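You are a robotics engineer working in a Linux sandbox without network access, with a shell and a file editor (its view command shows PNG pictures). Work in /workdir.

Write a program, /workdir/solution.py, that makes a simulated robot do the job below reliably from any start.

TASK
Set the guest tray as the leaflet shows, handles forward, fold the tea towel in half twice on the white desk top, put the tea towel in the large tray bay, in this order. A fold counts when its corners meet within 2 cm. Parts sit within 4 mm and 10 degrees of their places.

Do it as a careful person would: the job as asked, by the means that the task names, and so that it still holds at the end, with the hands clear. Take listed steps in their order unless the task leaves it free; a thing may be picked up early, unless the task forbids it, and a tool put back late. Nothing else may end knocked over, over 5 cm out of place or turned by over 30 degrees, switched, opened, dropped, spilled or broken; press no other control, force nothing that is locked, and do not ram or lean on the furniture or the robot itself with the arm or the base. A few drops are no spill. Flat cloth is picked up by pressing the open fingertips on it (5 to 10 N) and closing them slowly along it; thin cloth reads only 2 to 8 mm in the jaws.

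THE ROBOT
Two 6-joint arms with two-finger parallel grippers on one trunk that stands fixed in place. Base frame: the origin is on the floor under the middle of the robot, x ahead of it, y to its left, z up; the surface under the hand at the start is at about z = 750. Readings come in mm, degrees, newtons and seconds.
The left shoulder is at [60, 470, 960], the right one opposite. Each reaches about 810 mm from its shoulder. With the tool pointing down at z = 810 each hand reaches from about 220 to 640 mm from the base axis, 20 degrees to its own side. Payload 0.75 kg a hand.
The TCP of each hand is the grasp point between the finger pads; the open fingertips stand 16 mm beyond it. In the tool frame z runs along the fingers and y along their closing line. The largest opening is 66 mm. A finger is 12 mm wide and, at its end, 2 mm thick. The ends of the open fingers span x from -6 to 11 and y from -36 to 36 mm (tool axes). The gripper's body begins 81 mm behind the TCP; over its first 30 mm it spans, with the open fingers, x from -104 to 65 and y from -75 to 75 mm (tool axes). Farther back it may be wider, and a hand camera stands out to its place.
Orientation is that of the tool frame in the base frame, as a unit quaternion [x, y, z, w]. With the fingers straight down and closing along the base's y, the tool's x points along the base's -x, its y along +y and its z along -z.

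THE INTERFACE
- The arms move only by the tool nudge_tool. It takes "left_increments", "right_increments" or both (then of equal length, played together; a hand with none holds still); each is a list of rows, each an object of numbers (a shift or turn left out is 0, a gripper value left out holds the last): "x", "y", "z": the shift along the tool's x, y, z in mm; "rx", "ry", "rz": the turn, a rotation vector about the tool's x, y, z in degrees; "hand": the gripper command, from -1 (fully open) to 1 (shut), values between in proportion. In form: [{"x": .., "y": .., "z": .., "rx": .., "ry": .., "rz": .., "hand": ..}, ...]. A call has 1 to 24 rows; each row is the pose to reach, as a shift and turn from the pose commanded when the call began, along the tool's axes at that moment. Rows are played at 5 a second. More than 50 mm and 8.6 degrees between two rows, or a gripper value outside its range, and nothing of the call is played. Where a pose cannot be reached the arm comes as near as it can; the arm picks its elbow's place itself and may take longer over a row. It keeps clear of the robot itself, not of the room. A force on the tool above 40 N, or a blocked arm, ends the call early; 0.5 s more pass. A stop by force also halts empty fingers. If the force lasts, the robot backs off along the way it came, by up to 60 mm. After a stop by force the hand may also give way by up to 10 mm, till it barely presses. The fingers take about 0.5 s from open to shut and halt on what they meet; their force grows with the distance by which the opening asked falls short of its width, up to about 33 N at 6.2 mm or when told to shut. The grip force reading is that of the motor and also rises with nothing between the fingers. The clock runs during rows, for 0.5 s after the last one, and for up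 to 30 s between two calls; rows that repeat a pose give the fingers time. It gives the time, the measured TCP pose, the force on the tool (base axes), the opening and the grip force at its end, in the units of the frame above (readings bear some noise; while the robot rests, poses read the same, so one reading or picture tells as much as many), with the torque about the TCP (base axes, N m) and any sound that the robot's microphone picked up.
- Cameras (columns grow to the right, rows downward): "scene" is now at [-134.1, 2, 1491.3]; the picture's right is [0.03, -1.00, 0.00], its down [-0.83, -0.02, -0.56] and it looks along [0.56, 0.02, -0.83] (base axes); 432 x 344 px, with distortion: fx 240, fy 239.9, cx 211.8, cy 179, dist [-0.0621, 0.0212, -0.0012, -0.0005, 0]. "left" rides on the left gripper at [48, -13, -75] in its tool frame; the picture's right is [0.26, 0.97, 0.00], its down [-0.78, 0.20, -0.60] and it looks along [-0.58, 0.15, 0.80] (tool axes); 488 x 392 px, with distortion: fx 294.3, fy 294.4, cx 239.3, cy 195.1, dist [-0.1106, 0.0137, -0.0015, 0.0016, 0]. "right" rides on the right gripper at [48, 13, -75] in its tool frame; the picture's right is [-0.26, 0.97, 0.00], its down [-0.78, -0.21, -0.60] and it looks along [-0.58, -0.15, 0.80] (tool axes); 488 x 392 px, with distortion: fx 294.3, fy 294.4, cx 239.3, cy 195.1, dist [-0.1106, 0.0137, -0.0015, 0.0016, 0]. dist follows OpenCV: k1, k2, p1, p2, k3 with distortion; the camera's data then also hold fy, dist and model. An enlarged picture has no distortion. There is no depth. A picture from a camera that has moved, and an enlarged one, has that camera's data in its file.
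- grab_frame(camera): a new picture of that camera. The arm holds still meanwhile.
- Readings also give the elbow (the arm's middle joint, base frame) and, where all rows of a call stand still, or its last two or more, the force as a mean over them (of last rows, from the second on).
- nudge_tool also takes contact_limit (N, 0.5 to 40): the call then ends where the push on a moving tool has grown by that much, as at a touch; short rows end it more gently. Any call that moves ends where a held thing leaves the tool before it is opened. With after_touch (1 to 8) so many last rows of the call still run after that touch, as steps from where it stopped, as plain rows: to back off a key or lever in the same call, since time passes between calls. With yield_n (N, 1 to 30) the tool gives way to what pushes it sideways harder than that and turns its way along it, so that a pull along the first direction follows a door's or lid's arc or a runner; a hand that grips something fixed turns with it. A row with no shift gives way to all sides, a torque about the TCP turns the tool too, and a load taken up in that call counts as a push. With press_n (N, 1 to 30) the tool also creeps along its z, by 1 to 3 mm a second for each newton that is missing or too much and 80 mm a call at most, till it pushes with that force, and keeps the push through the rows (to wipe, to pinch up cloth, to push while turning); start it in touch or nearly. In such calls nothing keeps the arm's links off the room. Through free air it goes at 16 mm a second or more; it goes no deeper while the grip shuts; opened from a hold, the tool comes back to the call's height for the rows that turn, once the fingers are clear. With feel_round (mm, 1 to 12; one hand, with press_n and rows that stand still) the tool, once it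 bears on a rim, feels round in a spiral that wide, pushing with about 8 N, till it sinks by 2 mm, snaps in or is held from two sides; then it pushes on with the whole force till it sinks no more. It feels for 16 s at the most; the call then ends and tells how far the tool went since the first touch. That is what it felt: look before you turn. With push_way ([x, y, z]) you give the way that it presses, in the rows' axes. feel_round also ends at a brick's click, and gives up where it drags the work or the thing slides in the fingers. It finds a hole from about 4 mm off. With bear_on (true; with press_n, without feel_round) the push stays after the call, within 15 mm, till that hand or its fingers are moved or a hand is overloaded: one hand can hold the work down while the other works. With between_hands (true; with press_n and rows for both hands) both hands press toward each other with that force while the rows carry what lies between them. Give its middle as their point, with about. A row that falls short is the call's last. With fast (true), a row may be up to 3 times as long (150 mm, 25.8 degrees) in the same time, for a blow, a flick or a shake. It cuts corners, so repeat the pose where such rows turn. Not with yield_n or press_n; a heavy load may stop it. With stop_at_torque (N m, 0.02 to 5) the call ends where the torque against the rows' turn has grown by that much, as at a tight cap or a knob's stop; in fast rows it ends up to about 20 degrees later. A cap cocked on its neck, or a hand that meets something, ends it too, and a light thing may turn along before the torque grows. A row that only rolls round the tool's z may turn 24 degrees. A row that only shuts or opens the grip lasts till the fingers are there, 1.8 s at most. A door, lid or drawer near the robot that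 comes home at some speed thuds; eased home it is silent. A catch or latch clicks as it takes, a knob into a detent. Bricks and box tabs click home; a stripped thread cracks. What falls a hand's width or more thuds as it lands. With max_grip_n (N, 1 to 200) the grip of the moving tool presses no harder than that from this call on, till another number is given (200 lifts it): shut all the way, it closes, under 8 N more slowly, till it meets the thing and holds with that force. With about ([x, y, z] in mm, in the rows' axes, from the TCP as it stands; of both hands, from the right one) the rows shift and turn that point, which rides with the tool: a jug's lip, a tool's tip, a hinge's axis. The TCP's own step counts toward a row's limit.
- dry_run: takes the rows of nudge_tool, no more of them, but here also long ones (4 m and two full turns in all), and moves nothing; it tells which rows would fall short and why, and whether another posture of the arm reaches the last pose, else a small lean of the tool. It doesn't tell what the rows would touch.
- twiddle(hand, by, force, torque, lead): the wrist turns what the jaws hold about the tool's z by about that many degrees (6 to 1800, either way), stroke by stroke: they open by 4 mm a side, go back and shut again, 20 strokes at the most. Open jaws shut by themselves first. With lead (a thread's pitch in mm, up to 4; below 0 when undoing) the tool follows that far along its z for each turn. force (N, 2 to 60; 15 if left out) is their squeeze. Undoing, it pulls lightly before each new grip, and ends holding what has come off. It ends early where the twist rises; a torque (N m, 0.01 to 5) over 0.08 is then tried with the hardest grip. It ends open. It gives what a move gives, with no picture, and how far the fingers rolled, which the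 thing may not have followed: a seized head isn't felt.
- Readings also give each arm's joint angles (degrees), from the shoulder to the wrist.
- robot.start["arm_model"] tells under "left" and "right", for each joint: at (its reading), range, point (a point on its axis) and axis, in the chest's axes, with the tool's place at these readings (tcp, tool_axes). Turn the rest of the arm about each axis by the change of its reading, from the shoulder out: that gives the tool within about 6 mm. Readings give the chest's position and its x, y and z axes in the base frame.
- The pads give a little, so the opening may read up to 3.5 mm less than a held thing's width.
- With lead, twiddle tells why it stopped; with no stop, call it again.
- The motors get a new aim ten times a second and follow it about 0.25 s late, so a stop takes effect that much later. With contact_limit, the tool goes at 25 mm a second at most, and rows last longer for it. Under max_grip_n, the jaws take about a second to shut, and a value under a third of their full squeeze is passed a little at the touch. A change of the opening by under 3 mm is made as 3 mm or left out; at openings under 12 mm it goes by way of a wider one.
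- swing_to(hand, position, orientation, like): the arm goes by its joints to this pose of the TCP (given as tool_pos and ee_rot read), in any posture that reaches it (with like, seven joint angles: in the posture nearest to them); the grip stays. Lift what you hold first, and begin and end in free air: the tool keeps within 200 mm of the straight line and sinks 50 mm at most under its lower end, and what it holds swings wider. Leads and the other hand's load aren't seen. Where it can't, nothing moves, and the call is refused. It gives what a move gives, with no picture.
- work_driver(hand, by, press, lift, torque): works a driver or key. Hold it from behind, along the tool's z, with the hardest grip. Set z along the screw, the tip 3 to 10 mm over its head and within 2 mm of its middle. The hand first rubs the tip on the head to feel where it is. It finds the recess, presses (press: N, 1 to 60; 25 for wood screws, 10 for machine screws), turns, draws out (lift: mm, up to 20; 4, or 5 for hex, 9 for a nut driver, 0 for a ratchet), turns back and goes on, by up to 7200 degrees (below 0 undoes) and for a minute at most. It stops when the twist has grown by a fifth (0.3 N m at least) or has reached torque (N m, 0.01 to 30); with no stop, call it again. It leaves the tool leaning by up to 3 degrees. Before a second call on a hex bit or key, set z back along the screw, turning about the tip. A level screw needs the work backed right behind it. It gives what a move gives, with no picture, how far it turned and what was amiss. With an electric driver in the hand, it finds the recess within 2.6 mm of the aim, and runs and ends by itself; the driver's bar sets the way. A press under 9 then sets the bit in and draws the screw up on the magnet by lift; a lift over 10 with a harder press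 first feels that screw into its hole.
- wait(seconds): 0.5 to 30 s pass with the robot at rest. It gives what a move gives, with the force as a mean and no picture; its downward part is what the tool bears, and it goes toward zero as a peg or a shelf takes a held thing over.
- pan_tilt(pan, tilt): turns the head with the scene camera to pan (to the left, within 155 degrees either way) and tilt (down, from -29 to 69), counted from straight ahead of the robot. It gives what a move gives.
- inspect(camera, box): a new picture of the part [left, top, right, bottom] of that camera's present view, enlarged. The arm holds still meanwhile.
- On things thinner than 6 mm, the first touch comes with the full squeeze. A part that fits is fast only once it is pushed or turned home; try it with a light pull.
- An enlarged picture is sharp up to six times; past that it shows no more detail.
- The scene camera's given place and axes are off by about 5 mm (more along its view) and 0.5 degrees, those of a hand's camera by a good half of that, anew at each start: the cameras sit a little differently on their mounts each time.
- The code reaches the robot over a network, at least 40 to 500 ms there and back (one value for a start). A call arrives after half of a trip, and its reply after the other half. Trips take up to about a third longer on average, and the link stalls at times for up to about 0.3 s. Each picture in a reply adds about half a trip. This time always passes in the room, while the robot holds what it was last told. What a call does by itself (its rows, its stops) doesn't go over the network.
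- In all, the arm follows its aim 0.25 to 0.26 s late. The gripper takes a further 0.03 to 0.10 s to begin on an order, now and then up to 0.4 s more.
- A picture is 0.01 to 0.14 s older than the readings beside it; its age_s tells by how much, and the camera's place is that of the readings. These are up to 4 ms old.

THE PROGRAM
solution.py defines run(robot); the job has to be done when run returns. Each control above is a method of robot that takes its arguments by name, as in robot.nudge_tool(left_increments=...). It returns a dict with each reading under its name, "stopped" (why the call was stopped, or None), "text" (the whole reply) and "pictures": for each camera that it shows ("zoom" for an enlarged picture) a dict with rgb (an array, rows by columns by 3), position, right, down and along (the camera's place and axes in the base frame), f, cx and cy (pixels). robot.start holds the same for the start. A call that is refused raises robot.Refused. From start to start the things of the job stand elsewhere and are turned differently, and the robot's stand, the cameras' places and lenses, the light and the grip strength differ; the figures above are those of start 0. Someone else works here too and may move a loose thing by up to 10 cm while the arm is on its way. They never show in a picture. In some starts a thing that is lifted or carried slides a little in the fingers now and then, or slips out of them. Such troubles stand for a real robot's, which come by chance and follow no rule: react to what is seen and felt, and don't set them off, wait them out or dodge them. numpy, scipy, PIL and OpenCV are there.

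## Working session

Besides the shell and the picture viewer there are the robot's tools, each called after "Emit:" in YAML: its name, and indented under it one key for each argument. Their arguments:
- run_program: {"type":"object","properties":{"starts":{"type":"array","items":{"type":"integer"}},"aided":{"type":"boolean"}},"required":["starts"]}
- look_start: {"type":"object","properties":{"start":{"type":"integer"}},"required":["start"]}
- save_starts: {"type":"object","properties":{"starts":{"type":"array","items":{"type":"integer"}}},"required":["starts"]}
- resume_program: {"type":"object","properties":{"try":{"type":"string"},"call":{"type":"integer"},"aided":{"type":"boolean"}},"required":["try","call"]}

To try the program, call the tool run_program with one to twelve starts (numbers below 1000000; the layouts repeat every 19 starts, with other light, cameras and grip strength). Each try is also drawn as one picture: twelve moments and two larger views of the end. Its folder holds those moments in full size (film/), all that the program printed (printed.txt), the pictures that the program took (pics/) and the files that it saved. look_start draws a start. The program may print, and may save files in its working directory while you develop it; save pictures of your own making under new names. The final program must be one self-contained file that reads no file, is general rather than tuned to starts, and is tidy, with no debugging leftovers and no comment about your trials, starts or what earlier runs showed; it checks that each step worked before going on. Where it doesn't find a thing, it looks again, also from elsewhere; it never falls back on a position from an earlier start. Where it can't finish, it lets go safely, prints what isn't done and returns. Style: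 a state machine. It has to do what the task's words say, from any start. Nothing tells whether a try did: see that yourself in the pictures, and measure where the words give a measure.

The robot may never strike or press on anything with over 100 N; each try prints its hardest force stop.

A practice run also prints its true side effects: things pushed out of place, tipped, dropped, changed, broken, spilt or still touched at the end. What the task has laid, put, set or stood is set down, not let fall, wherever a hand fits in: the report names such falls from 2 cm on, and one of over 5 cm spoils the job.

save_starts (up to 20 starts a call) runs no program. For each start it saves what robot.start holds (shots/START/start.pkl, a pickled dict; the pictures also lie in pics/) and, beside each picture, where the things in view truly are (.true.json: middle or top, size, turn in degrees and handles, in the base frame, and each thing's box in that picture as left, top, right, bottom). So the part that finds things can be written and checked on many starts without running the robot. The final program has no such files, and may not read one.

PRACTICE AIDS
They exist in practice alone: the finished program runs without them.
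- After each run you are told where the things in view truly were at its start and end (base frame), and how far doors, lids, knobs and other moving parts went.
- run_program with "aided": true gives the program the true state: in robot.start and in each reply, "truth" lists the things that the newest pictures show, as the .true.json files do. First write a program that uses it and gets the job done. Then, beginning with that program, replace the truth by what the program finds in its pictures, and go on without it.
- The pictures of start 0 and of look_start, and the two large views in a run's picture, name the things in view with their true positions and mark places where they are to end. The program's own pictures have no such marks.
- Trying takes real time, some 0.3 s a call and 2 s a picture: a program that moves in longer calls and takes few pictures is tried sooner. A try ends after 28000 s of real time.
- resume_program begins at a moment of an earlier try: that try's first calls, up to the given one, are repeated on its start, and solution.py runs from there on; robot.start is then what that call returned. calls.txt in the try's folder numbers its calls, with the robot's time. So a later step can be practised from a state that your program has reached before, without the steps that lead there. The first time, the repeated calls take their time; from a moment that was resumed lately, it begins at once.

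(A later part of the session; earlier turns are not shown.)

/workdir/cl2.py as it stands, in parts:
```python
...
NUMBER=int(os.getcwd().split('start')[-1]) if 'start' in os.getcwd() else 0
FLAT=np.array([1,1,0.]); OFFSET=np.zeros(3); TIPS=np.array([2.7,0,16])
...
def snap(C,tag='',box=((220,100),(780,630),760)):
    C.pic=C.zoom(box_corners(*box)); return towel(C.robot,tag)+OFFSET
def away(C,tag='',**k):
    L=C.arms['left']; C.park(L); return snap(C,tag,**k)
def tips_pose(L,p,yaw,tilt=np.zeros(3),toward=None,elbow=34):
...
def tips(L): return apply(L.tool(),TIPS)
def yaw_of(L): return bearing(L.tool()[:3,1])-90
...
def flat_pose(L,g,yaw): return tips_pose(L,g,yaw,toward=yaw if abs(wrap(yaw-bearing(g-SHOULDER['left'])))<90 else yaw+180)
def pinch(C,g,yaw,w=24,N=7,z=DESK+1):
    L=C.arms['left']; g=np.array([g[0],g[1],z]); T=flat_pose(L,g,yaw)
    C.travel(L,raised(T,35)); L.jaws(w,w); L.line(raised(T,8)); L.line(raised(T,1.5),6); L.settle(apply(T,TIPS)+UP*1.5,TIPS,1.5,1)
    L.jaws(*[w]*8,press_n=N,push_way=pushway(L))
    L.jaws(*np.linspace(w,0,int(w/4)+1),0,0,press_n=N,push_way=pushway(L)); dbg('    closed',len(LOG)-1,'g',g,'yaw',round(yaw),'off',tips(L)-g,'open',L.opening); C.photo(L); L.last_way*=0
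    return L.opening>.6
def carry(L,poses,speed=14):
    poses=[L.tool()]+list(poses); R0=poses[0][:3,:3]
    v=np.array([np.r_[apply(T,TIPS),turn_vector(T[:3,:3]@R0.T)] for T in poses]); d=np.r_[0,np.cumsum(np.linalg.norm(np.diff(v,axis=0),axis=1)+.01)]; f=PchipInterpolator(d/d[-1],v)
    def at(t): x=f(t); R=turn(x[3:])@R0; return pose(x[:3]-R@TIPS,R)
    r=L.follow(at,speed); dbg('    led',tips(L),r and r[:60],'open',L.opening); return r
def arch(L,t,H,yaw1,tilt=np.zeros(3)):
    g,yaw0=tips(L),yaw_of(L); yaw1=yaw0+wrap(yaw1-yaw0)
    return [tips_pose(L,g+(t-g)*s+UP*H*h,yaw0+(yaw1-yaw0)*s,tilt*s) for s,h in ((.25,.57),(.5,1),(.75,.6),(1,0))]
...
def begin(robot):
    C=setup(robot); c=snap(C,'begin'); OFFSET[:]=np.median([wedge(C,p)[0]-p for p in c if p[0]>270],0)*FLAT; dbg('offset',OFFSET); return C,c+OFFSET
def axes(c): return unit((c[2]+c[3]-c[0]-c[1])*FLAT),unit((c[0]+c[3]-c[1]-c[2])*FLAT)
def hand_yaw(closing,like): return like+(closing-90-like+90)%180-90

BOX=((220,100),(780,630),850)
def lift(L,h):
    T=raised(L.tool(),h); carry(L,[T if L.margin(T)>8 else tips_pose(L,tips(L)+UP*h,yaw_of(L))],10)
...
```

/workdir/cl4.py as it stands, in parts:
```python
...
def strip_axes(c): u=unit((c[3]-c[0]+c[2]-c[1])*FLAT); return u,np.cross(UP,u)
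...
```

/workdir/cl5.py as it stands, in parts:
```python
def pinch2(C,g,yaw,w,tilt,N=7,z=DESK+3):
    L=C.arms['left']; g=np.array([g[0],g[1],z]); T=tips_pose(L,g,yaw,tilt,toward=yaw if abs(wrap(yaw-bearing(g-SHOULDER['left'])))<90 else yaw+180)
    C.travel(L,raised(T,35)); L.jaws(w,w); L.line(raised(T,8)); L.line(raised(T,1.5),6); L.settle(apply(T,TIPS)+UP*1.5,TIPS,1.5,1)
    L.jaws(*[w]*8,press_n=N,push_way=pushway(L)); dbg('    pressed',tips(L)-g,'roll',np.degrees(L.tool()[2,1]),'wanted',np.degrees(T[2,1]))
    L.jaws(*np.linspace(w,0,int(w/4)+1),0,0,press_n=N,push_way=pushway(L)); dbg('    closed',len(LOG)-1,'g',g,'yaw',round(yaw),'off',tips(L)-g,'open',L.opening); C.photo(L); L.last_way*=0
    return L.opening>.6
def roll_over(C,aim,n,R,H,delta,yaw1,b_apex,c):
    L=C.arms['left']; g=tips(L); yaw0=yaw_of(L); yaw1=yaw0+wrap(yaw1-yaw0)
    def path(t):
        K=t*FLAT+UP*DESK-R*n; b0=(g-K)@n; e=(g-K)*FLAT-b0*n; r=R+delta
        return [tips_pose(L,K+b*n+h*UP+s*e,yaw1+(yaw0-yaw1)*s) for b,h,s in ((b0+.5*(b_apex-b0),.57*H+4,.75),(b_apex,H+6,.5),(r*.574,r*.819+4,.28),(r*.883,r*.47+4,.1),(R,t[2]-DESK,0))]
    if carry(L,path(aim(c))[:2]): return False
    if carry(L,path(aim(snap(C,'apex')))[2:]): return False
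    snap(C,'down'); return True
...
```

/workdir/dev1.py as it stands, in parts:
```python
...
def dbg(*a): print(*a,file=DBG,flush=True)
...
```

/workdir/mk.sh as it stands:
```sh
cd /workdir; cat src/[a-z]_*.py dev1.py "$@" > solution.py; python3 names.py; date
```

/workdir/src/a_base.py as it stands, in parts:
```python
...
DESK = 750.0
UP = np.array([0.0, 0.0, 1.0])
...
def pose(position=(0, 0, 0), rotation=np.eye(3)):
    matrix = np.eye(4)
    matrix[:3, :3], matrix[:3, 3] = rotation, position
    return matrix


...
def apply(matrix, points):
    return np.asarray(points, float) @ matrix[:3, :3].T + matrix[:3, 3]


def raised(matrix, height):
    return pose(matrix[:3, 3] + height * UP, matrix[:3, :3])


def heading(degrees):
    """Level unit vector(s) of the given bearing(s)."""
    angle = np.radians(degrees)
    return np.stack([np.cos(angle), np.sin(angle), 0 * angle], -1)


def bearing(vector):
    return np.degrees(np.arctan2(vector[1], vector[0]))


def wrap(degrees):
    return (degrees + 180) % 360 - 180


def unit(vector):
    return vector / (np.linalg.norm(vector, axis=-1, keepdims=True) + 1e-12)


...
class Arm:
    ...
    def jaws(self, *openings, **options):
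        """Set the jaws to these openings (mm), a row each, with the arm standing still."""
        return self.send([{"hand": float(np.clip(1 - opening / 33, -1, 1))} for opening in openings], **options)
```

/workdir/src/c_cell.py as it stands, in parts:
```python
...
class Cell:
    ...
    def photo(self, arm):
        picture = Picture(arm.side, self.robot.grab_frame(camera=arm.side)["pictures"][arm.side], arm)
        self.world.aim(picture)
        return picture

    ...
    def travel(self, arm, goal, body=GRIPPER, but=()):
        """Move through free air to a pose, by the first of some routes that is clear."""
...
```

View /workdir/v/a.png

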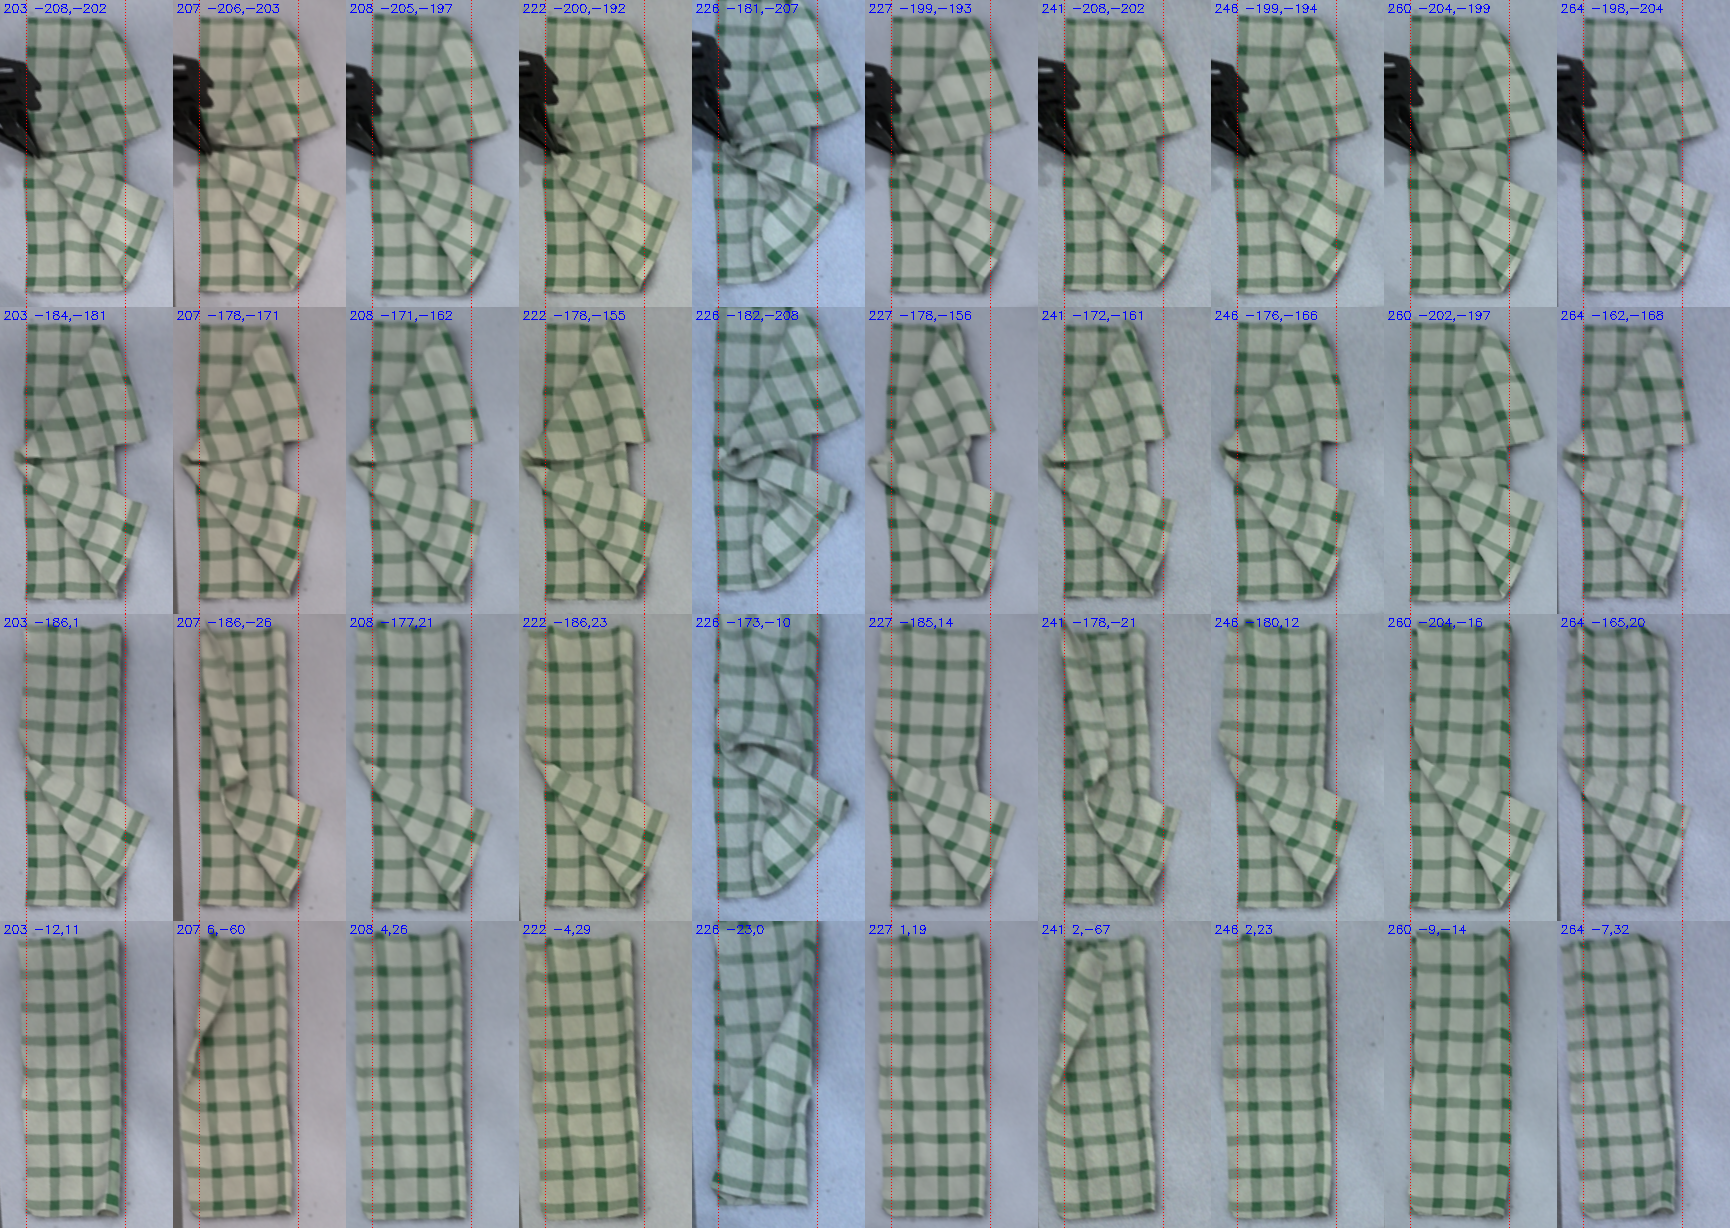

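```bash
cd /workdir && cat > cl6.py <<'E'
def release(C,out,mode,low,back=25,reach=25,w=50):
    L=C.arms['left']; t=tips(L)*FLAT+UP*DESK; yaw=yaw_of(L); C.photo(L)
    if mode==0: L.jaws(16,32,32); lift(L,35); C.photo(L); return
    if mode==1: L.jaws(16,w,w,w)
    if mode==2: L.jaws(16,32,32); lift(L,30); L.jaws(0,0); w=0
    def Q(s,h):
        T=tips_pose(L,t+(s+w/2)*out+UP*h,yaw,out*(20 if mode==2 else 8)); side=-np.sign(T[:3,1]@out)
        tip=apply(T,[(x,side*w/2,16) for x in(-1.8,7.5)]); return pose(T[:3,3]+(t+s*out-tip.mean(0))*FLAT+UP*(DESK+h-tip[:,2].min()),T[:3,:3])
    carry(L,[Q(-back,low+22),Q(-back,low+2)] if mode==2 or back>30 else [Q(-back,low+1)],7); C.photo(L)
    carry(L,[Q(-back/2,low),Q(0,low+1),Q(reach*.5,low+8),Q(reach+5,low+16),Q(reach+10,low+45)],6); C.photo(L)
def over(C,aim,H,yaw1,c):
    L=C.arms['left']; path=arch(L,aim(c),H,yaw1)
    if carry(L,path[:2]): return False
    c2=snap(C,'apex'); path[2][:3,3]+=(aim(c2)-aim(c))*.5
    if carry(L,[path[2],tips_pose(L,aim(c2),yaw1)]): return False
    snap(C,'down'); return True
def mid3(C,c,H,beyond,shift,mode):
    L=C.arms['left']; u,v=axes(c); pinch(C,(c[1]+c[2])/2+8*v,bearing(u),24); c=snap(C); along=(tips(L)-(c[1]+c[2])/2)@u
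    roll_over(C,lambda c:(c[0]+c[3])/2*FLAT+beyond*v+(shift+along)*u+UP*(DESK+10),v,128,H,-10,bearing(u),0,c); release(C,v,mode,7); return away(C,'MID')
def flap5(C,c,far,H,delta,aim_uv,mode,z=18,hl=22):
    L=C.arms['left']; i,j=(2,3) if far>0 else (1,0); w=hl+2; u=unit((c[3]-c[0])*FLAT); v=np.cross(UP,u)
    for attempt in range(3):
        p,b=wedge(C,c[i]); dbg('   wedge',p-c[i],b,C.score); yaw0=hand_yaw(b,-30*far)
        C.travel(L,raised(flat_pose(L,p+10*heading(b)+22*heading(yaw0+180),yaw0),55)); L.jaws(40,40); C.pic=C.photo(L); p2,b2=wedge(C,p,12); dbg('   hand',p2-c[i],b2,C.score)
        if C.score>.7: p,b=p2,b2
        yaw0=hand_yaw(b,yaw0); out=heading(bearing(v)-40*far); yaw1=yaw0+wrap(bearing(out)-b)
        if pinch(C,p+(hl-w/2)*heading(b),yaw0,w) and roll_over(C,lambda c:c[j]*FLAT+aim_uv[0]*far*u+aim_uv[1]*v+UP*(DESK+z),v,132,H,delta,yaw1,35,snap(C)): break
        L.jaws(w,w); lift(L,30); c=away(C,'MISS'); hl+=2; w+=2
    release(C,out,mode,7); return away(C,'FLAP')
def direct4(C,c,d,w,outside,z,mode,back,high=220):
    L=C.arms['left']; u,v=strip_axes(c); p=(c[0]+c[1])/2*FLAT; p=p+min((c[0]-p)@u,(c[1]-p)@u)*u; yaw=bearing(u)-90
    for attempt in range(2):
        pinch2(C,p+(w/2-outside)*u-d*v,yaw,w,0*u); g=tips(L)*FLAT; snap(C)
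        if L.opening>.6 and not carry(L,[tips_pose(L,g+UP*(DESK+60)+8*u,yaw),tips_pose(L,g+UP*(DESK+high)+25*u,yaw)],10): break
        L.jaws(w,w); lift(L,30); c=away(C,'MISS'); w+=6
    c=snap(C,'hang',BOX); short=w-outside-4
    def aim(c):
        F=(c[2]+c[3])/2*FLAT; a=unit(F-tips(L)*FLAT-d*v) if np.linalg.norm(F-tips(L)*FLAT)>170 else aim.a; aim.a=a
        return F-d*np.cross(UP,a)-short*a+UP*(DESK+z),a
    aim.a=u; t,a=aim(c); yaw=bearing(a)-90; g=tips(L); P=lambda p:tips_pose(L,p,yaw)
    carry(L,[P(g+(t-g)*.55+UP*12)],10); c=snap(C,'half',BOX); t,a=aim(c); carry(L,[P(t)],10); snap(C,'laid')
    release(C,a,mode,11,back,40,66); return away(C,'SECOND'),a
E
cat > e15.py <<'E'
STARTS=[203,222,241,260,207,226,245,264,208,227,246,265]
def main(robot):
    k=STARTS.index(NUMBER); C,c=begin(robot); L=C.arms['left']
    S=[(44,2,18,1,33),(44,2,18,2,40),(40,0,18,1,45),(48,2,18,2,45),(44,-2,18,1,33),(40,2,18,2,40)][k%6]
    V=[(0,0),(0,1),(1,0),(1,1)][k%4]+[(170,-12,130,-5),(150,-12,130,-5),(150,-5,150,-12)][k//4]
    dbg('VARIANT',*V,'/',*S); c=mid3(C,c,158,-15,-6,V[0])
    c=flap5(C,c,1,*V[2:4],(-10,-12),V[1]); c=flap5(C,c,-1,*V[4:],(-6,-10),V[1])
    c,a=direct4(C,c,72,*S)
if os.environ.get('MOCK'):
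    STATE=[np.array([[302,592,752],[281,298,751],[697,271,754],[713,568,752.]])]; N=[0]
    def towel(robot,tag=''):
        c=STATE[0]
        if tag=='MID': c[1],c[2]=(440,400,751),(560,390,751)
        if tag=='FLAP': i=2 if c[2,1]<400 else 1; c[i]=c[3 if i==2 else 0]
        if tag=='hang': c[2:,0]=590
        return c.copy()
    def wedge(C,p,r=0): C.score=1; return p,(50 if p[0]>480 else 112)
E
sh mk.sh cl2.py cl3.py cl4.py cl5.py cl6.py e15.py && python3 mock.py 203 222 241 260 207 226 245 264 208 227 246 265 | grep -v real
```

```text
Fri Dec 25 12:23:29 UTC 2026
203 ok 56 135
222 ok 60 147
241 ok 57 140
260 ok 61 152
207 ok 56 135
226 ok 60 147
245 ok 57 139
264 ok 61 151
208 ok 56 136
227 ok 60 148
246 ok 57 139
265 ok 61 151
```

Emit:
run_program:
  starts: [203,222,241,260,207,226,245,264,208,227,246,265]
  aided: true

```text
start 203: the program ran to its end; ended at 217 s after 104 calls; force stops 0; side effects: none; picture: runs/022_start203/film.png
truly, at the start (base frame, mm): guest tray middle [413.0, 27.0, 760.0], turned -92.0 degrees; red cup holder middle [458.0, -195.0, 776.0], turned 180.0 degrees; small white cup middle [294.0, -300.0, 786.0], turned -90.0 degrees; yellow cup holder middle [294.0, -195.0, 776.0], turned 180.0 degrees; small white cup middle [324.0, -408.0, 780.0], turned -148.0 degrees; green cup holder middle [540.0, -195.0, 776.0], turned 180.0 degrees; small white cup middle [458.0, -300.0, 786.0], turned -90.0 degrees; blue cup holder middle [376.0, -195.0, 776.0], turned 180.0 degrees; small white cup middle [636.0, -386.0, 780.0], turned -70.0 degrees; tea towel middle [498.0, 432.0, 751.0], its own corners [[302.0, 592.0, 752.0], [281.0, 298.0, 751.0], [697.0, 271.0, 754.0], [713.0, 568.0, 752.0]],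 99% lying open; white desk top top [507.0, 34.0, 750.0], turned -90.0 degrees; large tray bay top [359.0, 29.0, 755.0], turned -92.0 degrees; cup board middle [414.0, -250.0, 753.0], turned -90.0 degrees; tray leaflet middle [699.0, -60.0, 883.0], turned -90.0 degrees
truly, at the end (base frame, mm): guest tray middle [413.0, 27.0, 760.0], turned -92.0 degrees; red cup holder middle [458.0, -195.0, 776.0], turned 180.0 degrees; small white cup middle [294.0, -300.0, 786.0], turned -90.0 degrees; yellow cup holder middle [294.0, -195.0, 776.0], turned 180.0 degrees; small white cup middle [324.0, -408.0, 780.0], turned -148.0 degrees; green cup holder middle [540.0, -195.0, 776.0], turned 180.0 degrees; small white cup middle [458.0, -300.0, 786.0], turned -90.0 degrees; blue cup holder middle [376.0, -195.0, 776.0], turned 180.0 degrees; small white cup middle [636.0, -386.0, 780.0], turned -70.0 degrees; tea towel middle [507.0, 512.0, 755.0], its own corners [[412.0, 534.0, 752.0], [590.0, 570.0, 773.0], [619.0, 581.0, 757.0], [630.0, 570.0, 751.0]], 30% lying open; white desk top top [507.0, 34.0, 750.0], turned -90.0 degrees; large tray bay top [359.0, 29.0, 755.0], turned -92.0 degrees; cup board middle [414.0, -250.0, 753.0], turned -90.0 degrees
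real 530 cpu 5

start 222: the program ran to its end; ended at 192 s after 111 calls; force stops 0; side effects: none; picture: runs/022_start222/film.png
truly, at the start (base frame, mm): guest tray middle [413.0, 27.0, 760.0], turned -92.0 degrees; red cup holder middle [458.0, -195.0, 776.0], turned -180.0 degrees; small white cup middle [294.0, -300.0, 786.0], turned -90.0 degrees; yellow cup holder middle [294.0, -195.0, 776.0], turned -180.0 degrees; small white cup middle [324.0, -408.0, 780.0], turned -148.0 degrees; green cup holder middle [540.0, -195.0, 776.0], turned -180.0 degrees; small white cup middle [458.0, -300.0, 786.0], turned -90.0 degrees; blue cup holder middle [376.0, -195.0, 776.0], turned -180.0 degrees; small white cup middle [636.0, -386.0, 780.0], turned -70.0 degrees; tea towel middle [498.0, 432.0, 751.0], its own corners [[302.0, 592.0, 752.0], [281.0, 298.0, 751.0], [697.0, 272.0, 754.0], [713.0, 568.0, 752.0]], 99% lying open; white desk top top [507.0, 35.0, 750.0], turned -90.0 degrees; large tray bay top [359.0, 30.0, 755.0], turned -92.0 degrees; cup board middle [414.0, -250.0, 753.0], turned -90.0 degrees
truly, at the end (base frame, mm): guest tray middle [413.0, 27.0, 760.0], turned -92.0 degrees; red cup holder middle [458.0, -195.0, 776.0], turned -180.0 degrees; small white cup middle [294.0, -300.0, 786.0], turned -90.0 degrees; yellow cup holder middle [294.0, -195.0, 776.0], turned -180.0 degrees; small white cup middle [324.0, -408.0, 780.0], turned -148.0 degrees; green cup holder middle [540.0, -195.0, 776.0], turned -180.0 degrees; small white cup middle [458.0, -300.0, 786.0], turned -90.0 degrees; blue cup holder middle [376.0, -195.0, 776.0], turned -180.0 degrees; small white cup middle [636.0, -386.0, 780.0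], turned -70.0 degrees; tea towel middle [499.0, 509.0, 755.0], its own corners [[602.0, 577.0, 768.0], [594.0, 566.0, 754.0], [601.0, 572.0, 752.0], [598.0, 581.0, 751.0]], 25% lying open; white desk top top [507.0, 35.0, 750.0], turned -90.0 degrees; large tray bay top [359.0, 30.0, 755.0], turned -92.0 degrees; cup board middle [414.0, -250.0, 753.0], turned -90.0 degrees
real 481 cpu 5

start 241: the program ran to its end; ended at 186 s after 106 calls; force stops 0; side effects: none; picture: runs/022_start241/film.png
truly, at the start (base frame, mm): guest tray middle [413.0, 27.0, 760.0], turned -92.0 degrees; red cup holder middle [458.0, -195.0, 776.0], turned -180.0 degrees; small white cup middle [294.0, -300.0, 786.0], turned -90.0 degrees; yellow cup holder middle [294.0, -195.0, 776.0], turned -180.0 degrees; small white cup middle [324.0, -408.0, 780.0], turned -148.0 degrees; green cup holder middle [540.0, -195.0, 776.0], turned -180.0 degrees; small white cup middle [458.0, -300.0, 786.0], turned -90.0 degrees; blue cup holder middle [376.0, -195.0, 776.0], turned -180.0 degrees; small white cup middle [636.0, -386.0, 780.0], turned -70.0 degrees; tea towel middle [498.0, 432.0, 751.0], its own corners [[302.0, 592.0, 752.0], [281.0, 298.0, 751.0], [697.0, 272.0, 754.0], [713.0, 568.0, 752.0]], 99% lying open; white desk top top [507.0, 35.0, 750.0], turned -90.0 degrees; large tray bay top [359.0, 30.0, 755.0], turned -92.0 degrees; cup board middle [414.0, -250.0, 753.0], turned -90.0 degrees; tray leaflet middle [699.0, -60.0, 883.0], turned -90.0 degrees
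truly, at the end (base frame, mm): guest tray middle [413.0, 27.0, 760.0], turned -92.0 degrees; red cup holder middle [458.0, -195.0, 776.0], turned -180.0 degrees; small white cup middle [294.0, -300.0, 786.0], turned -90.0 degrees; yellow cup holder middle [294.0, -195.0, 776.0], turned -180.0 degrees; small white cup middle [324.0, -408.0, 780.0], turned -148.0 degrees; green cup holder middle [540.0, -195.0, 776.0], turned -180.0 degrees; small white cup middle [458.0, -300.0, 786.0], turned -90.0 degrees; blue cup holder middle [376.0, -195.0, 776.0], turned -180.0 degrees; small white cup middle [636.0, -386.0, 780.0], turned -70.0 degrees; tea towel middle [498.0, 506.0, 756.0], its own corners [[590.0, 581.0, 769.0], [591.0, 565.0, 754.0], [600.0, 578.0, 754.0], [607.0, 567.0, 751.0]], 25% lying open; white desk top top [507.0, 35.0, 750.0], turned -90.0 degrees; large tray bay top [359.0, 30.0, 755.0], turned -92.0 degrees; cup board middle [414.0, -250.0, 753.0], turned -90.0 degrees
real 485 cpu 5

start 260: the program ran to its end; ended at 192 s after 111 calls; force stops 0; side effects: none; picture: runs/022_start260/film.png
truly, at the start (base frame, mm): guest tray middle [413.0, 27.0, 760.0], turned -92.0 degrees; red cup holder middle [458.0, -195.0, 776.0], turned -180.0 degrees; small white cup middle [294.0, -300.0, 786.0], turned -90.0 degrees; yellow cup holder middle [294.0, -195.0, 776.0], turned -180.0 degrees; small white cup middle [324.0, -408.0, 780.0], turned -148.0 degrees; green cup holder middle [540.0, -195.0, 776.0], turned -180.0 degrees; small white cup middle [458.0, -300.0, 786.0], turned -90.0 degrees; blue cup holder middle [376.0, -195.0, 776.0], turned -180.0 degrees; small white cup middle [636.0, -386.0, 780.0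], turned -70.0 degrees; tea towel middle [498.0, 432.0, 751.0], its own corners [[302.0, 592.0, 752.0], [281.0, 298.0, 751.0], [697.0, 272.0, 754.0], [713.0, 568.0, 752.0]], 99% lying open; white desk top top [507.0, 35.0, 750.0], turned -90.0 degrees; large tray bay top [359.0, 30.0, 755.0], turned -92.0 degrees; cup board middle [414.0, -250.0, 753.0], turned -90.0 degrees; tray leaflet middle [699.0, -60.0, 883.0], turned -90.0 degrees
truly, at the end (base frame, mm): guest tray middle [413.0, 27.0, 760.0], turned -92.0 degrees; red cup holder middle [458.0, -195.0, 776.0], turned -180.0 degrees; small white cup middle [294.0, -300.0, 786.0], turned -90.0 degrees; yellow cup holder middle [294.0, -195.0, 776.0], turned -180.0 degrees; small white cup middle [324.0, -408.0, 780.0], turned -148.0 degrees; green cup holder middle [540.0, -195.0, 776.0], turned -180.0 degrees; small white cup middle [458.0, -300.0, 786.0], turned -90.0 degrees; blue cup holder middle [376.0, -195.0, 776.0], turned -180.0 degrees; small white cup middle [636.0, -386.0, 780.0], turned -70.0 degrees; tea towel middle [481.0, 505.0, 754.0], its own corners [[573.0, 578.0, 770.0], [574.0, 570.0, 757.0], [579.0, 572.0, 760.0], [581.0, 580.0, 751.0]], 26% lying open; white desk top top [507.0, 35.0, 750.0], turned -90.0 degrees; large tray bay top [359.0, 30.0, 755.0], turned -92.0 degrees; cup board middle [414.0, -250.0, 753.0], turned -90.0 degrees
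real 517 cpu 5

start 207: the program ran to its end; ended at 174 s after 105 calls; force stops 0; side effects: none; picture: runs/022_start207/film.png
truly, at the start (base frame, mm): guest tray middle [405.0, 37.0, 760.0], turned -94.0 degrees; red cup holder middle [441.0, -184.0, 776.0], turned -178.0 degrees; small white cup middle [385.0, -290.0, 786.0], turned -7.0 degrees; yellow cup holder middle [277.0, -191.0, 776.0], turned -178.0 degrees; small white cup middle [396.0, -394.0, 780.0], turned -8.0 degrees; green cup holder middle [523.0, -180.0, 776.0], turned -178.0 degrees; small white cup middle [481.0, -280.0, 786.0], turned -4.0 degrees; blue cup holder middle [359.0, -188.0, 776.0], turned -178.0 degrees; small white cup middle [672.0, -338.0, 780.0], turned -37.0 degrees; tea towel middle [497.0, 448.0, 751.0], its own corners [[296.0, 602.0, 752.0], [284.0, 307.0, 751.0], [701.0, 294.0, 754.0], [708.0, 591.0, 752.0]], 99% lying open; white desk top top [507.0, 34.0, 750.0], turned -90.0 degrees; large tray bay top [350.0, 41.0, 755.0], turned -94.0 degrees; cup board middle [399.0, -241.0, 753.0], turned -88.0 degrees; tray leaflet middle [696.0, -52.0, 883.0], turned -89.0 degrees
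truly, at the end (base frame, mm): guest tray middle [405.0, 37.0, 760.0], turned -94.0 degrees; red cup holder middle [441.0, -184.0, 776.0], turned -178.0 degrees; small white cup middle [385.0, -290.0, 786.0], turned -7.0 degrees; yellow cup holder middle [277.0, -191.0, 776.0], turned -178.0 degrees; small white cup middle [396.0, -394.0, 780.0], turned -8.0 degrees; green cup holder middle [523.0, -180.0, 776.0], turned -178.0 degrees; small white cup middle [481.0, -280.0, 786.0], turned -4.0 degrees; blue cup holder middle [359.0, -188.0, 776.0], turned -178.0 degrees; small white cup middle [672.0, -338.0, 780.0], turned -37.0 degrees; tea towel middle [481.0, 521.0, 754.0], its own corners [[581.0, 591.0, 764.0], [580.0, 580.0, 754.0], [580.0, 589.0, 755.0], [581.0, 590.0, 751.0]], 26% lying open; white desk top top [507.0, 34.0, 750.0], turned -90.0 degrees; large tray bay top [350.0, 41.0, 755.0], turned -94.0 degrees; cup board middle [399.0, -241.0, 753.0], turned -88.0 degrees
real 460 cpu 5

start 226: the program ran to its end; ended at 227 s after 111 calls; force stops 0; side effects: none; picture: runs/022_start226/film.png
truly, at the start (base frame, mm): guest tray middle [405.0, 37.0, 760.0], turned -94.0 degrees; red cup holder middle [441.0, -184.0, 776.0], turned -178.0 degrees; small white cup middle [385.0, -290.0, 786.0], turned -7.0 degrees; yellow cup holder middle [277.0, -191.0, 776.0], turned -178.0 degrees; small white cup middle [396.0, -394.0, 780.0], turned -8.0 degrees; green cup holder middle [523.0, -180.0, 776.0], turned -178.0 degrees; small white cup middle [481.0, -280.0, 786.0], turned -4.0 degrees; blue cup holder middle [359.0, -188.0, 776.0], turned -178.0 degrees; small white cup middle [672.0, -338.0, 780.0], turned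 -37.0 degrees; tea towel middle [497.0, 448.0, 751.0], its own corners [[296.0, 602.0, 752.0], [284.0, 307.0, 751.0], [701.0, 294.0, 754.0], [708.0, 591.0, 752.0]], 99% lying open; white desk top top [507.0, 34.0, 750.0], turned -90.0 degrees; large tray bay top [350.0, 41.0, 755.0], turned -94.0 degrees; cup board middle [399.0, -241.0, 753.0], turned -88.0 degrees; tray leaflet middle [696.0, -52.0, 883.0], turned -89.0 degrees
truly, at the end (base frame, mm): guest tray middle [405.0, 37.0, 760.0], turned -94.0 degrees; red cup holder middle [441.0, -184.0, 776.0], turned -178.0 degrees; small white cup middle [385.0, -290.0, 786.0], turned -7.0 degrees; yellow cup holder middle [277.0, -191.0, 776.0], turned -178.0 degrees; small white cup middle [396.0, -394.0, 780.0], turned -8.0 degrees; green cup holder middle [523.0, -180.0, 776.0], turned -178.0 degrees; small white cup middle [481.0, -280.0, 786.0], turned -4.0 degrees; blue cup holder middle [359.0, -188.0, 776.0], turned -178.0 degrees; small white cup middle [672.0, -338.0, 780.0], turned -37.0 degrees; tea towel middle [496.0, 522.0, 754.0], its own corners [[595.0, 600.0, 761.0], [590.0, 589.0, 754.0], [592.0, 596.0, 752.0], [592.0, 593.0, 751.0]], 26% lying open; white desk top top [507.0, 34.0, 750.0], turned -90.0 degrees; large tray bay top [350.0, 41.0, 755.0], turned -94.0 degrees; cup board middle [399.0, -241.0, 753.0], turned -88.0 degrees
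real 531 cpu 5

start 245: the program ran to its end; ended at 177 s after 105 calls; force stops 0; side effects: none; picture: runs/022_start245/film.png
truly, at the start (base frame, mm): guest tray middle [405.0, 37.0, 760.0], turned -94.0 degrees; red cup holder middle [441.0, -184.0, 776.0], turned -178.0 degrees; small white cup middle [385.0, -290.0, 786.0], turned -7.0 degrees; yellow cup holder middle [277.0, -191.0, 776.0], turned -178.0 degrees; small white cup middle [396.0, -394.0, 780.0], turned -8.0 degrees; green cup holder middle [523.0, -180.0, 776.0], turned -178.0 degrees; small white cup middle [481.0, -280.0, 786.0], turned -4.0 degrees; blue cup holder middle [359.0, -188.0, 776.0], turned -178.0 degrees; small white cup middle [672.0, -338.0, 780.0], turned -37.0 degrees; tea towel middle [497.0, 448.0, 751.0], its own corners [[296.0, 602.0, 752.0], [284.0, 307.0, 751.0], [701.0, 294.0, 754.0], [708.0, 591.0, 752.0]], 99% lying open; white desk top top [507.0, 34.0, 750.0], turned -90.0 degrees; large tray bay top [350.0, 41.0, 755.0], turned -94.0 degrees; cup board middle [399.0, -241.0, 753.0], turned -88.0 degrees; tray leaflet middle [696.0, -52.0, 883.0], turned -89.0 degrees
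truly, at the end (base frame, mm): guest tray middle [405.0, 37.0, 760.0], turned -94.0 degrees; red cup holder middle [441.0, -184.0, 776.0], turned -178.0 degrees; small white cup middle [385.0, -290.0, 786.0], turned -7.0 degrees; yellow cup holder middle [277.0, -191.0, 776.0], turned -178.0 degrees; small white cup middle [396.0, -394.0, 780.0], turned -8.0 degrees; green cup holder middle [523.0, -180.0, 776.0], turned -178.0 degrees; small white cup middle [481.0, -280.0, 786.0], turned -4.0 degrees; blue cup holder middle [359.0, -188.0, 776.0], turned -178.0 degrees; small white cup middle [672.0, -338.0, 780.0], turned -37.0 degrees; tea towel middle [481.0, 522.0, 754.0], its own corners [[584.0, 591.0, 764.0], [581.0, 585.0, 751.0], [575.0, 589.0, 753.0], [578.0, 589.0, 751.0]], 26% lying open; white desk top top [507.0, 34.0, 750.0], turned -90.0 degrees; large tray bay top [350.0, 41.0, 755.0], turned -94.0 degrees; cup board middle [399.0, -241.0, 753.0], turned -88.0 degrees
real 483 cpu 5

start 264: the program ran to its end; ended at 218 s after 129 calls; force stops 0; side effects: none; picture: runs/022_start264/film.png
truly, at the start (base frame, mm): guest tray middle [405.0, 37.0, 760.0], turned -94.0 degrees; red cup holder middle [441.0, -184.0, 776.0], turned -178.0 degrees; small white cup middle [385.0, -290.0, 786.0], turned -7.0 degrees; yellow cup holder middle [277.0, -191.0, 776.0], turned -178.0 degrees; small white cup middle [396.0, -394.0, 780.0], turned -8.0 degrees; green cup holder middle [523.0, -180.0, 776.0], turned -178.0 degrees; small white cup middle [481.0, -280.0, 786.0], turned -4.0 degrees; blue cup holder middle [359.0, -188.0, 776.0], turned -178.0 degrees; small white cup middle [672.0, -338.0, 780.0], turned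 -37.0 degrees; tea towel middle [497.0, 448.0, 751.0], its own corners [[296.0, 602.0, 752.0], [284.0, 307.0, 751.0], [701.0, 294.0, 754.0], [708.0, 591.0, 752.0]], 99% lying open; white desk top top [507.0, 34.0, 750.0], turned -90.0 degrees; large tray bay top [350.0, 41.0, 755.0], turned -94.0 degrees; cup board middle [399.0, -241.0, 753.0], turned -88.0 degrees; tray leaflet middle [696.0, -52.0, 883.0], turned -89.0 degrees
truly, at the end (base frame, mm): guest tray middle [405.0, 37.0, 760.0], turned -94.0 degrees; red cup holder middle [441.0, -184.0, 776.0], turned -178.0 degrees; small white cup middle [385.0, -290.0, 786.0], turned -7.0 degrees; yellow cup holder middle [277.0, -191.0, 776.0], turned -178.0 degrees; small white cup middle [396.0, -394.0, 780.0], turned -8.0 degrees; green cup holder middle [523.0, -180.0, 776.0], turned -178.0 degrees; small white cup middle [481.0, -280.0, 786.0], turned -4.0 degrees; blue cup holder middle [359.0, -188.0, 776.0], turned -178.0 degrees; small white cup middle [672.0, -338.0, 780.0], turned -37.0 degrees; tea towel middle [532.0, 552.0, 755.0], its own corners [[441.0, 568.0, 755.0], [596.0, 623.0, 762.0], [630.0, 648.0, 745.0], [659.0, 601.0, 751.0]], 31% lying open; white desk top top [507.0, 34.0, 750.0], turned -90.0 degrees; large tray bay top [350.0, 41.0, 755.0], turned -94.0 degrees; cup board middle [399.0, -241.0, 753.0], turned -88.0 degrees
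real 537 cpu 6

start 208: the program ran to its end; ended at 196 s after 103 calls; force stops 0; side effects: none; picture: runs/022_start208/film.png
truly, at the start (base frame, mm): guest tray middle [406.0, 33.0, 760.0], turned -89.0 degrees; red cup holder middle [474.0, -191.0, 776.0], turned -31.0 degrees; small white cup middle [341.0, -314.0, 786.0], turned 82.0 degrees; yellow cup holder middle [294.0, -195.0, 776.0], turned 180.0 degrees; small white cup middle [402.0, -420.0, 780.0], turned -105.0 degrees; green cup holder middle [505.0, -434.0, 770.0], turned 142.0 degrees; small white cup middle [458.0, -300.0, 786.0], turned -90.0 degrees; blue cup holder middle [376.0, -195.0, 776.0], turned 180.0 degrees; small white cup middle [540.0, -300.0, 786.0], turned -90.0 degrees; tea towel middle [474.0, 395.0, 751.0], its own corners [[294.0, 572.0, 752.0], [245.0, 281.0, 751.0], [657.0, 217.0, 754.0], [701.0, 511.0, 752.0]], 99% lying open; white desk top top [507.0, 34.0, 750.0], turned -90.0 degrees; large tray bay top [352.0, 32.0, 755.0], turned -89.0 degrees; cup board middle [414.0, -250.0, 753.0], turned -90.0 degrees; tray leaflet middle [691.0, -55.0, 883.0], turned -90.0 degrees
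truly, at the end (base frame, mm): guest tray middle [406.0, 33.0, 760.0], turned -89.0 degrees; red cup holder middle [474.0, -191.0, 776.0], turned -31.0 degrees; small white cup middle [341.0, -314.0, 786.0], turned 82.0 degrees; yellow cup holder middle [294.0, -195.0, 776.0], turned 180.0 degrees; small white cup middle [402.0, -420.0, 780.0], turned -105.0 degrees; green cup holder middle [505.0, -434.0, 770.0], turned 142.0 degrees; small white cup middle [458.0, -300.0, 786.0], turned -90.0 degrees; blue cup holder middle [376.0, -195.0, 776.0], turned 180.0 degrees; small white cup middle [540.0, -300.0, 786.0], turned -90.0 degrees; tea towel middle [475.0, 468.0, 755.0], its own corners [[524.0, 520.0, 771.0], [551.0, 522.0, 775.0], [580.0, 538.0, 755.0], [583.0, 514.0, 751.0]], 26% lying open; white desk top top [507.0, 34.0, 750.0], turned -90.0 degrees; large tray bay top [352.0, 32.0, 755.0], turned -89.0 degrees; cup board middle [414.0, -250.0, 753.0], turned -90.0 degrees
real 533 cpu 5

start 227: the program ran to its end; ended at 236 s after 110 calls; force stops 0; side effects: none; picture: runs/022_start227/film.png
truly, at the start (base frame, mm): guest tray middle [406.0, 33.0, 760.0], turned -89.0 degrees; red cup holder middle [474.0, -191.0, 776.0], turned -31.0 degrees; small white cup middle [341.0, -314.0, 786.0], turned 82.0 degrees; yellow cup holder middle [294.0, -195.0, 776.0], turned 180.0 degrees; small white cup middle [402.0, -420.0, 780.0], turned -105.0 degrees; green cup holder middle [506.0, -434.0, 770.0], turned 142.0 degrees; small white cup middle [458.0, -300.0, 786.0], turned -90.0 degrees; blue cup holder middle [376.0, -195.0, 776.0], turned 180.0 degrees; small white cup middle [540.0, -300.0, 786.0], turned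 -90.0 degrees; tea towel middle [474.0, 395.0, 751.0], its own corners [[293.0, 572.0, 752.0], [245.0, 281.0, 751.0], [657.0, 217.0, 754.0], [701.0, 511.0, 752.0]], 99% lying open; white desk top top [507.0, 35.0, 750.0], turned -90.0 degrees; large tray bay top [352.0, 32.0, 755.0], turned -89.0 degrees; cup board middle [414.0, -250.0, 753.0], turned -90.0 degrees; tray leaflet middle [691.0, -55.0, 883.0], turned -90.0 degrees
truly, at the end (base frame, mm): guest tray middle [406.0, 33.0, 760.0], turned -89.0 degrees; red cup holder middle [474.0, -191.0, 776.0], turned -31.0 degrees; small white cup middle [341.0, -314.0, 786.0], turned 82.0 degrees; yellow cup holder middle [294.0, -195.0, 776.0], turned 180.0 degrees; small white cup middle [402.0, -420.0, 780.0], turned -105.0 degrees; green cup holder middle [506.0, -434.0, 770.0], turned 142.0 degrees; small white cup middle [458.0, -300.0, 786.0], turned -90.0 degrees; blue cup holder middle [376.0, -195.0, 776.0], turned 180.0 degrees; small white cup middle [540.0, -300.0, 786.0], turned -90.0 degrees; tea towel middle [471.0, 465.0, 755.0], its own corners [[529.0, 530.0, 771.0], [550.0, 526.0, 776.0], [575.0, 528.0, 753.0], [579.0, 521.0, 751.0]], 25% lying open; white desk top top [507.0, 35.0, 750.0], turned -90.0 degrees; large tray bay top [352.0, 32.0, 755.0], turned -89.0 degrees; cup board middle [414.0, -250.0, 753.0], turned -90.0 degrees
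real 553 cpu 5

start 246: the program ran to its end; ended at 191 s after 107 calls; force stops 0; side effects: none; picture: runs/022_start246/film.png
truly, at the start (base frame, mm): guest tray middle [406.0, 33.0, 760.0], turned -89.0 degrees; red cup holder middle [474.0, -191.0, 776.0], turned -31.0 degrees; small white cup middle [341.0, -314.0, 786.0], turned 82.0 degrees; yellow cup holder middle [294.0, -195.0, 776.0], turned 180.0 degrees; small white cup middle [402.0, -420.0, 780.0], turned -105.0 degrees; green cup holder middle [505.0, -434.0, 770.0], turned 142.0 degrees; small white cup middle [458.0, -300.0, 786.0], turned -90.0 degrees; blue cup holder middle [376.0, -195.0, 776.0], turned 180.0 degrees; small white cup middle [540.0, -300.0, 786.0], turned -90.0 degrees; tea towel middle [474.0, 395.0, 751.0], its own corners [[294.0, 572.0, 752.0], [245.0, 281.0, 751.0], [657.0, 217.0, 754.0], [701.0, 511.0, 752.0]], 99% lying open; white desk top top [507.0, 34.0, 750.0], turned -90.0 degrees; large tray bay top [352.0, 32.0, 755.0], turned -89.0 degrees; cup board middle [414.0, -250.0, 753.0], turned -90.0 degrees; tray leaflet middle [691.0, -55.0, 883.0], turned -90.0 degrees
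truly, at the end (base frame, mm): guest tray middle [406.0, 33.0, 760.0], turned -89.0 degrees; red cup holder middle [474.0, -191.0, 776.0], turned -31.0 degrees; small white cup middle [341.0, -314.0, 786.0], turned 82.0 degrees; yellow cup holder middle [294.0, -195.0, 776.0], turned 180.0 degrees; small white cup middle [402.0, -420.0, 780.0], turned -105.0 degrees; green cup holder middle [505.0, -434.0, 770.0], turned 142.0 degrees; small white cup middle [458.0, -300.0, 786.0], turned -90.0 degrees; blue cup holder middle [376.0, -195.0, 776.0], turned 180.0 degrees; small white cup middle [540.0, -300.0, 786.0], turned -90.0 degrees; tea towel middle [479.0, 470.0, 758.0], its own corners [[556.0, 540.0, 764.0], [563.0, 474.0, 767.0], [572.0, 476.0, 753.0], [593.0, 525.0, 752.0]], 22% lying open; white desk top top [507.0, 34.0, 750.0], turned -90.0 degrees; large tray bay top [352.0, 32.0, 755.0], turned -89.0 degrees; cup board middle [414.0, -250.0, 753.0], turned -90.0 degrees
real 551 cpu 5

start 265: the program ran to its end; ended at 195 s after 111 calls; force stops 0; side effects: none; picture: runs/022_start265/film.png
truly, at the start (base frame, mm): guest tray middle [406.0, 33.0, 760.0], turned -89.0 degrees; red cup holder middle [474.0, -191.0, 776.0], turned -31.0 degrees; small white cup middle [341.0, -314.0, 786.0], turned 82.0 degrees; yellow cup holder middle [294.0, -195.0, 776.0], turned 180.0 degrees; small white cup middle [402.0, -420.0, 780.0], turned -105.0 degrees; green cup holder middle [505.0, -434.0, 770.0], turned 142.0 degrees; small white cup middle [458.0, -300.0, 786.0], turned -90.0 degrees; blue cup holder middle [376.0, -195.0, 776.0], turned 180.0 degrees; small white cup middle [540.0, -300.0, 786.0], turned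 -90.0 degrees; tea towel middle [474.0, 395.0, 751.0], its own corners [[294.0, 572.0, 752.0], [245.0, 281.0, 751.0], [657.0, 217.0, 754.0], [701.0, 511.0, 752.0]], 99% lying open; white desk top top [507.0, 34.0, 750.0], turned -90.0 degrees; large tray bay top [352.0, 32.0, 755.0], turned -89.0 degrees; cup board middle [414.0, -250.0, 753.0], turned -90.0 degrees; tray leaflet middle [691.0, -55.0, 883.0], turned -90.0 degrees
truly, at the end (base frame, mm): guest tray middle [406.0, 33.0, 760.0], turned -89.0 degrees; red cup holder middle [474.0, -191.0, 776.0], turned -31.0 degrees; small white cup middle [341.0, -314.0, 786.0], turned 82.0 degrees; yellow cup holder middle [294.0, -195.0, 776.0], turned 180.0 degrees; small white cup middle [402.0, -420.0, 780.0], turned -105.0 degrees; green cup holder middle [505.0, -434.0, 770.0], turned 142.0 degrees; small white cup middle [458.0, -300.0, 786.0], turned -90.0 degrees; blue cup holder middle [376.0, -195.0, 776.0], turned 180.0 degrees; small white cup middle [540.0, -300.0, 786.0], turned -90.0 degrees; tea towel middle [469.0, 462.0, 757.0], its own corners [[561.0, 490.0, 773.0], [553.0, 493.0, 764.0], [566.0, 466.0, 754.0], [585.0, 512.0, 751.0]], 25% lying open; white desk top top [507.0, 34.0, 750.0], turned -90.0 degrees; large tray bay top [352.0, 32.0, 755.0], turned -89.0 degrees; cup board middle [414.0, -250.0, 753.0], turned -90.0 degrees
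real 565 cpu 5
```

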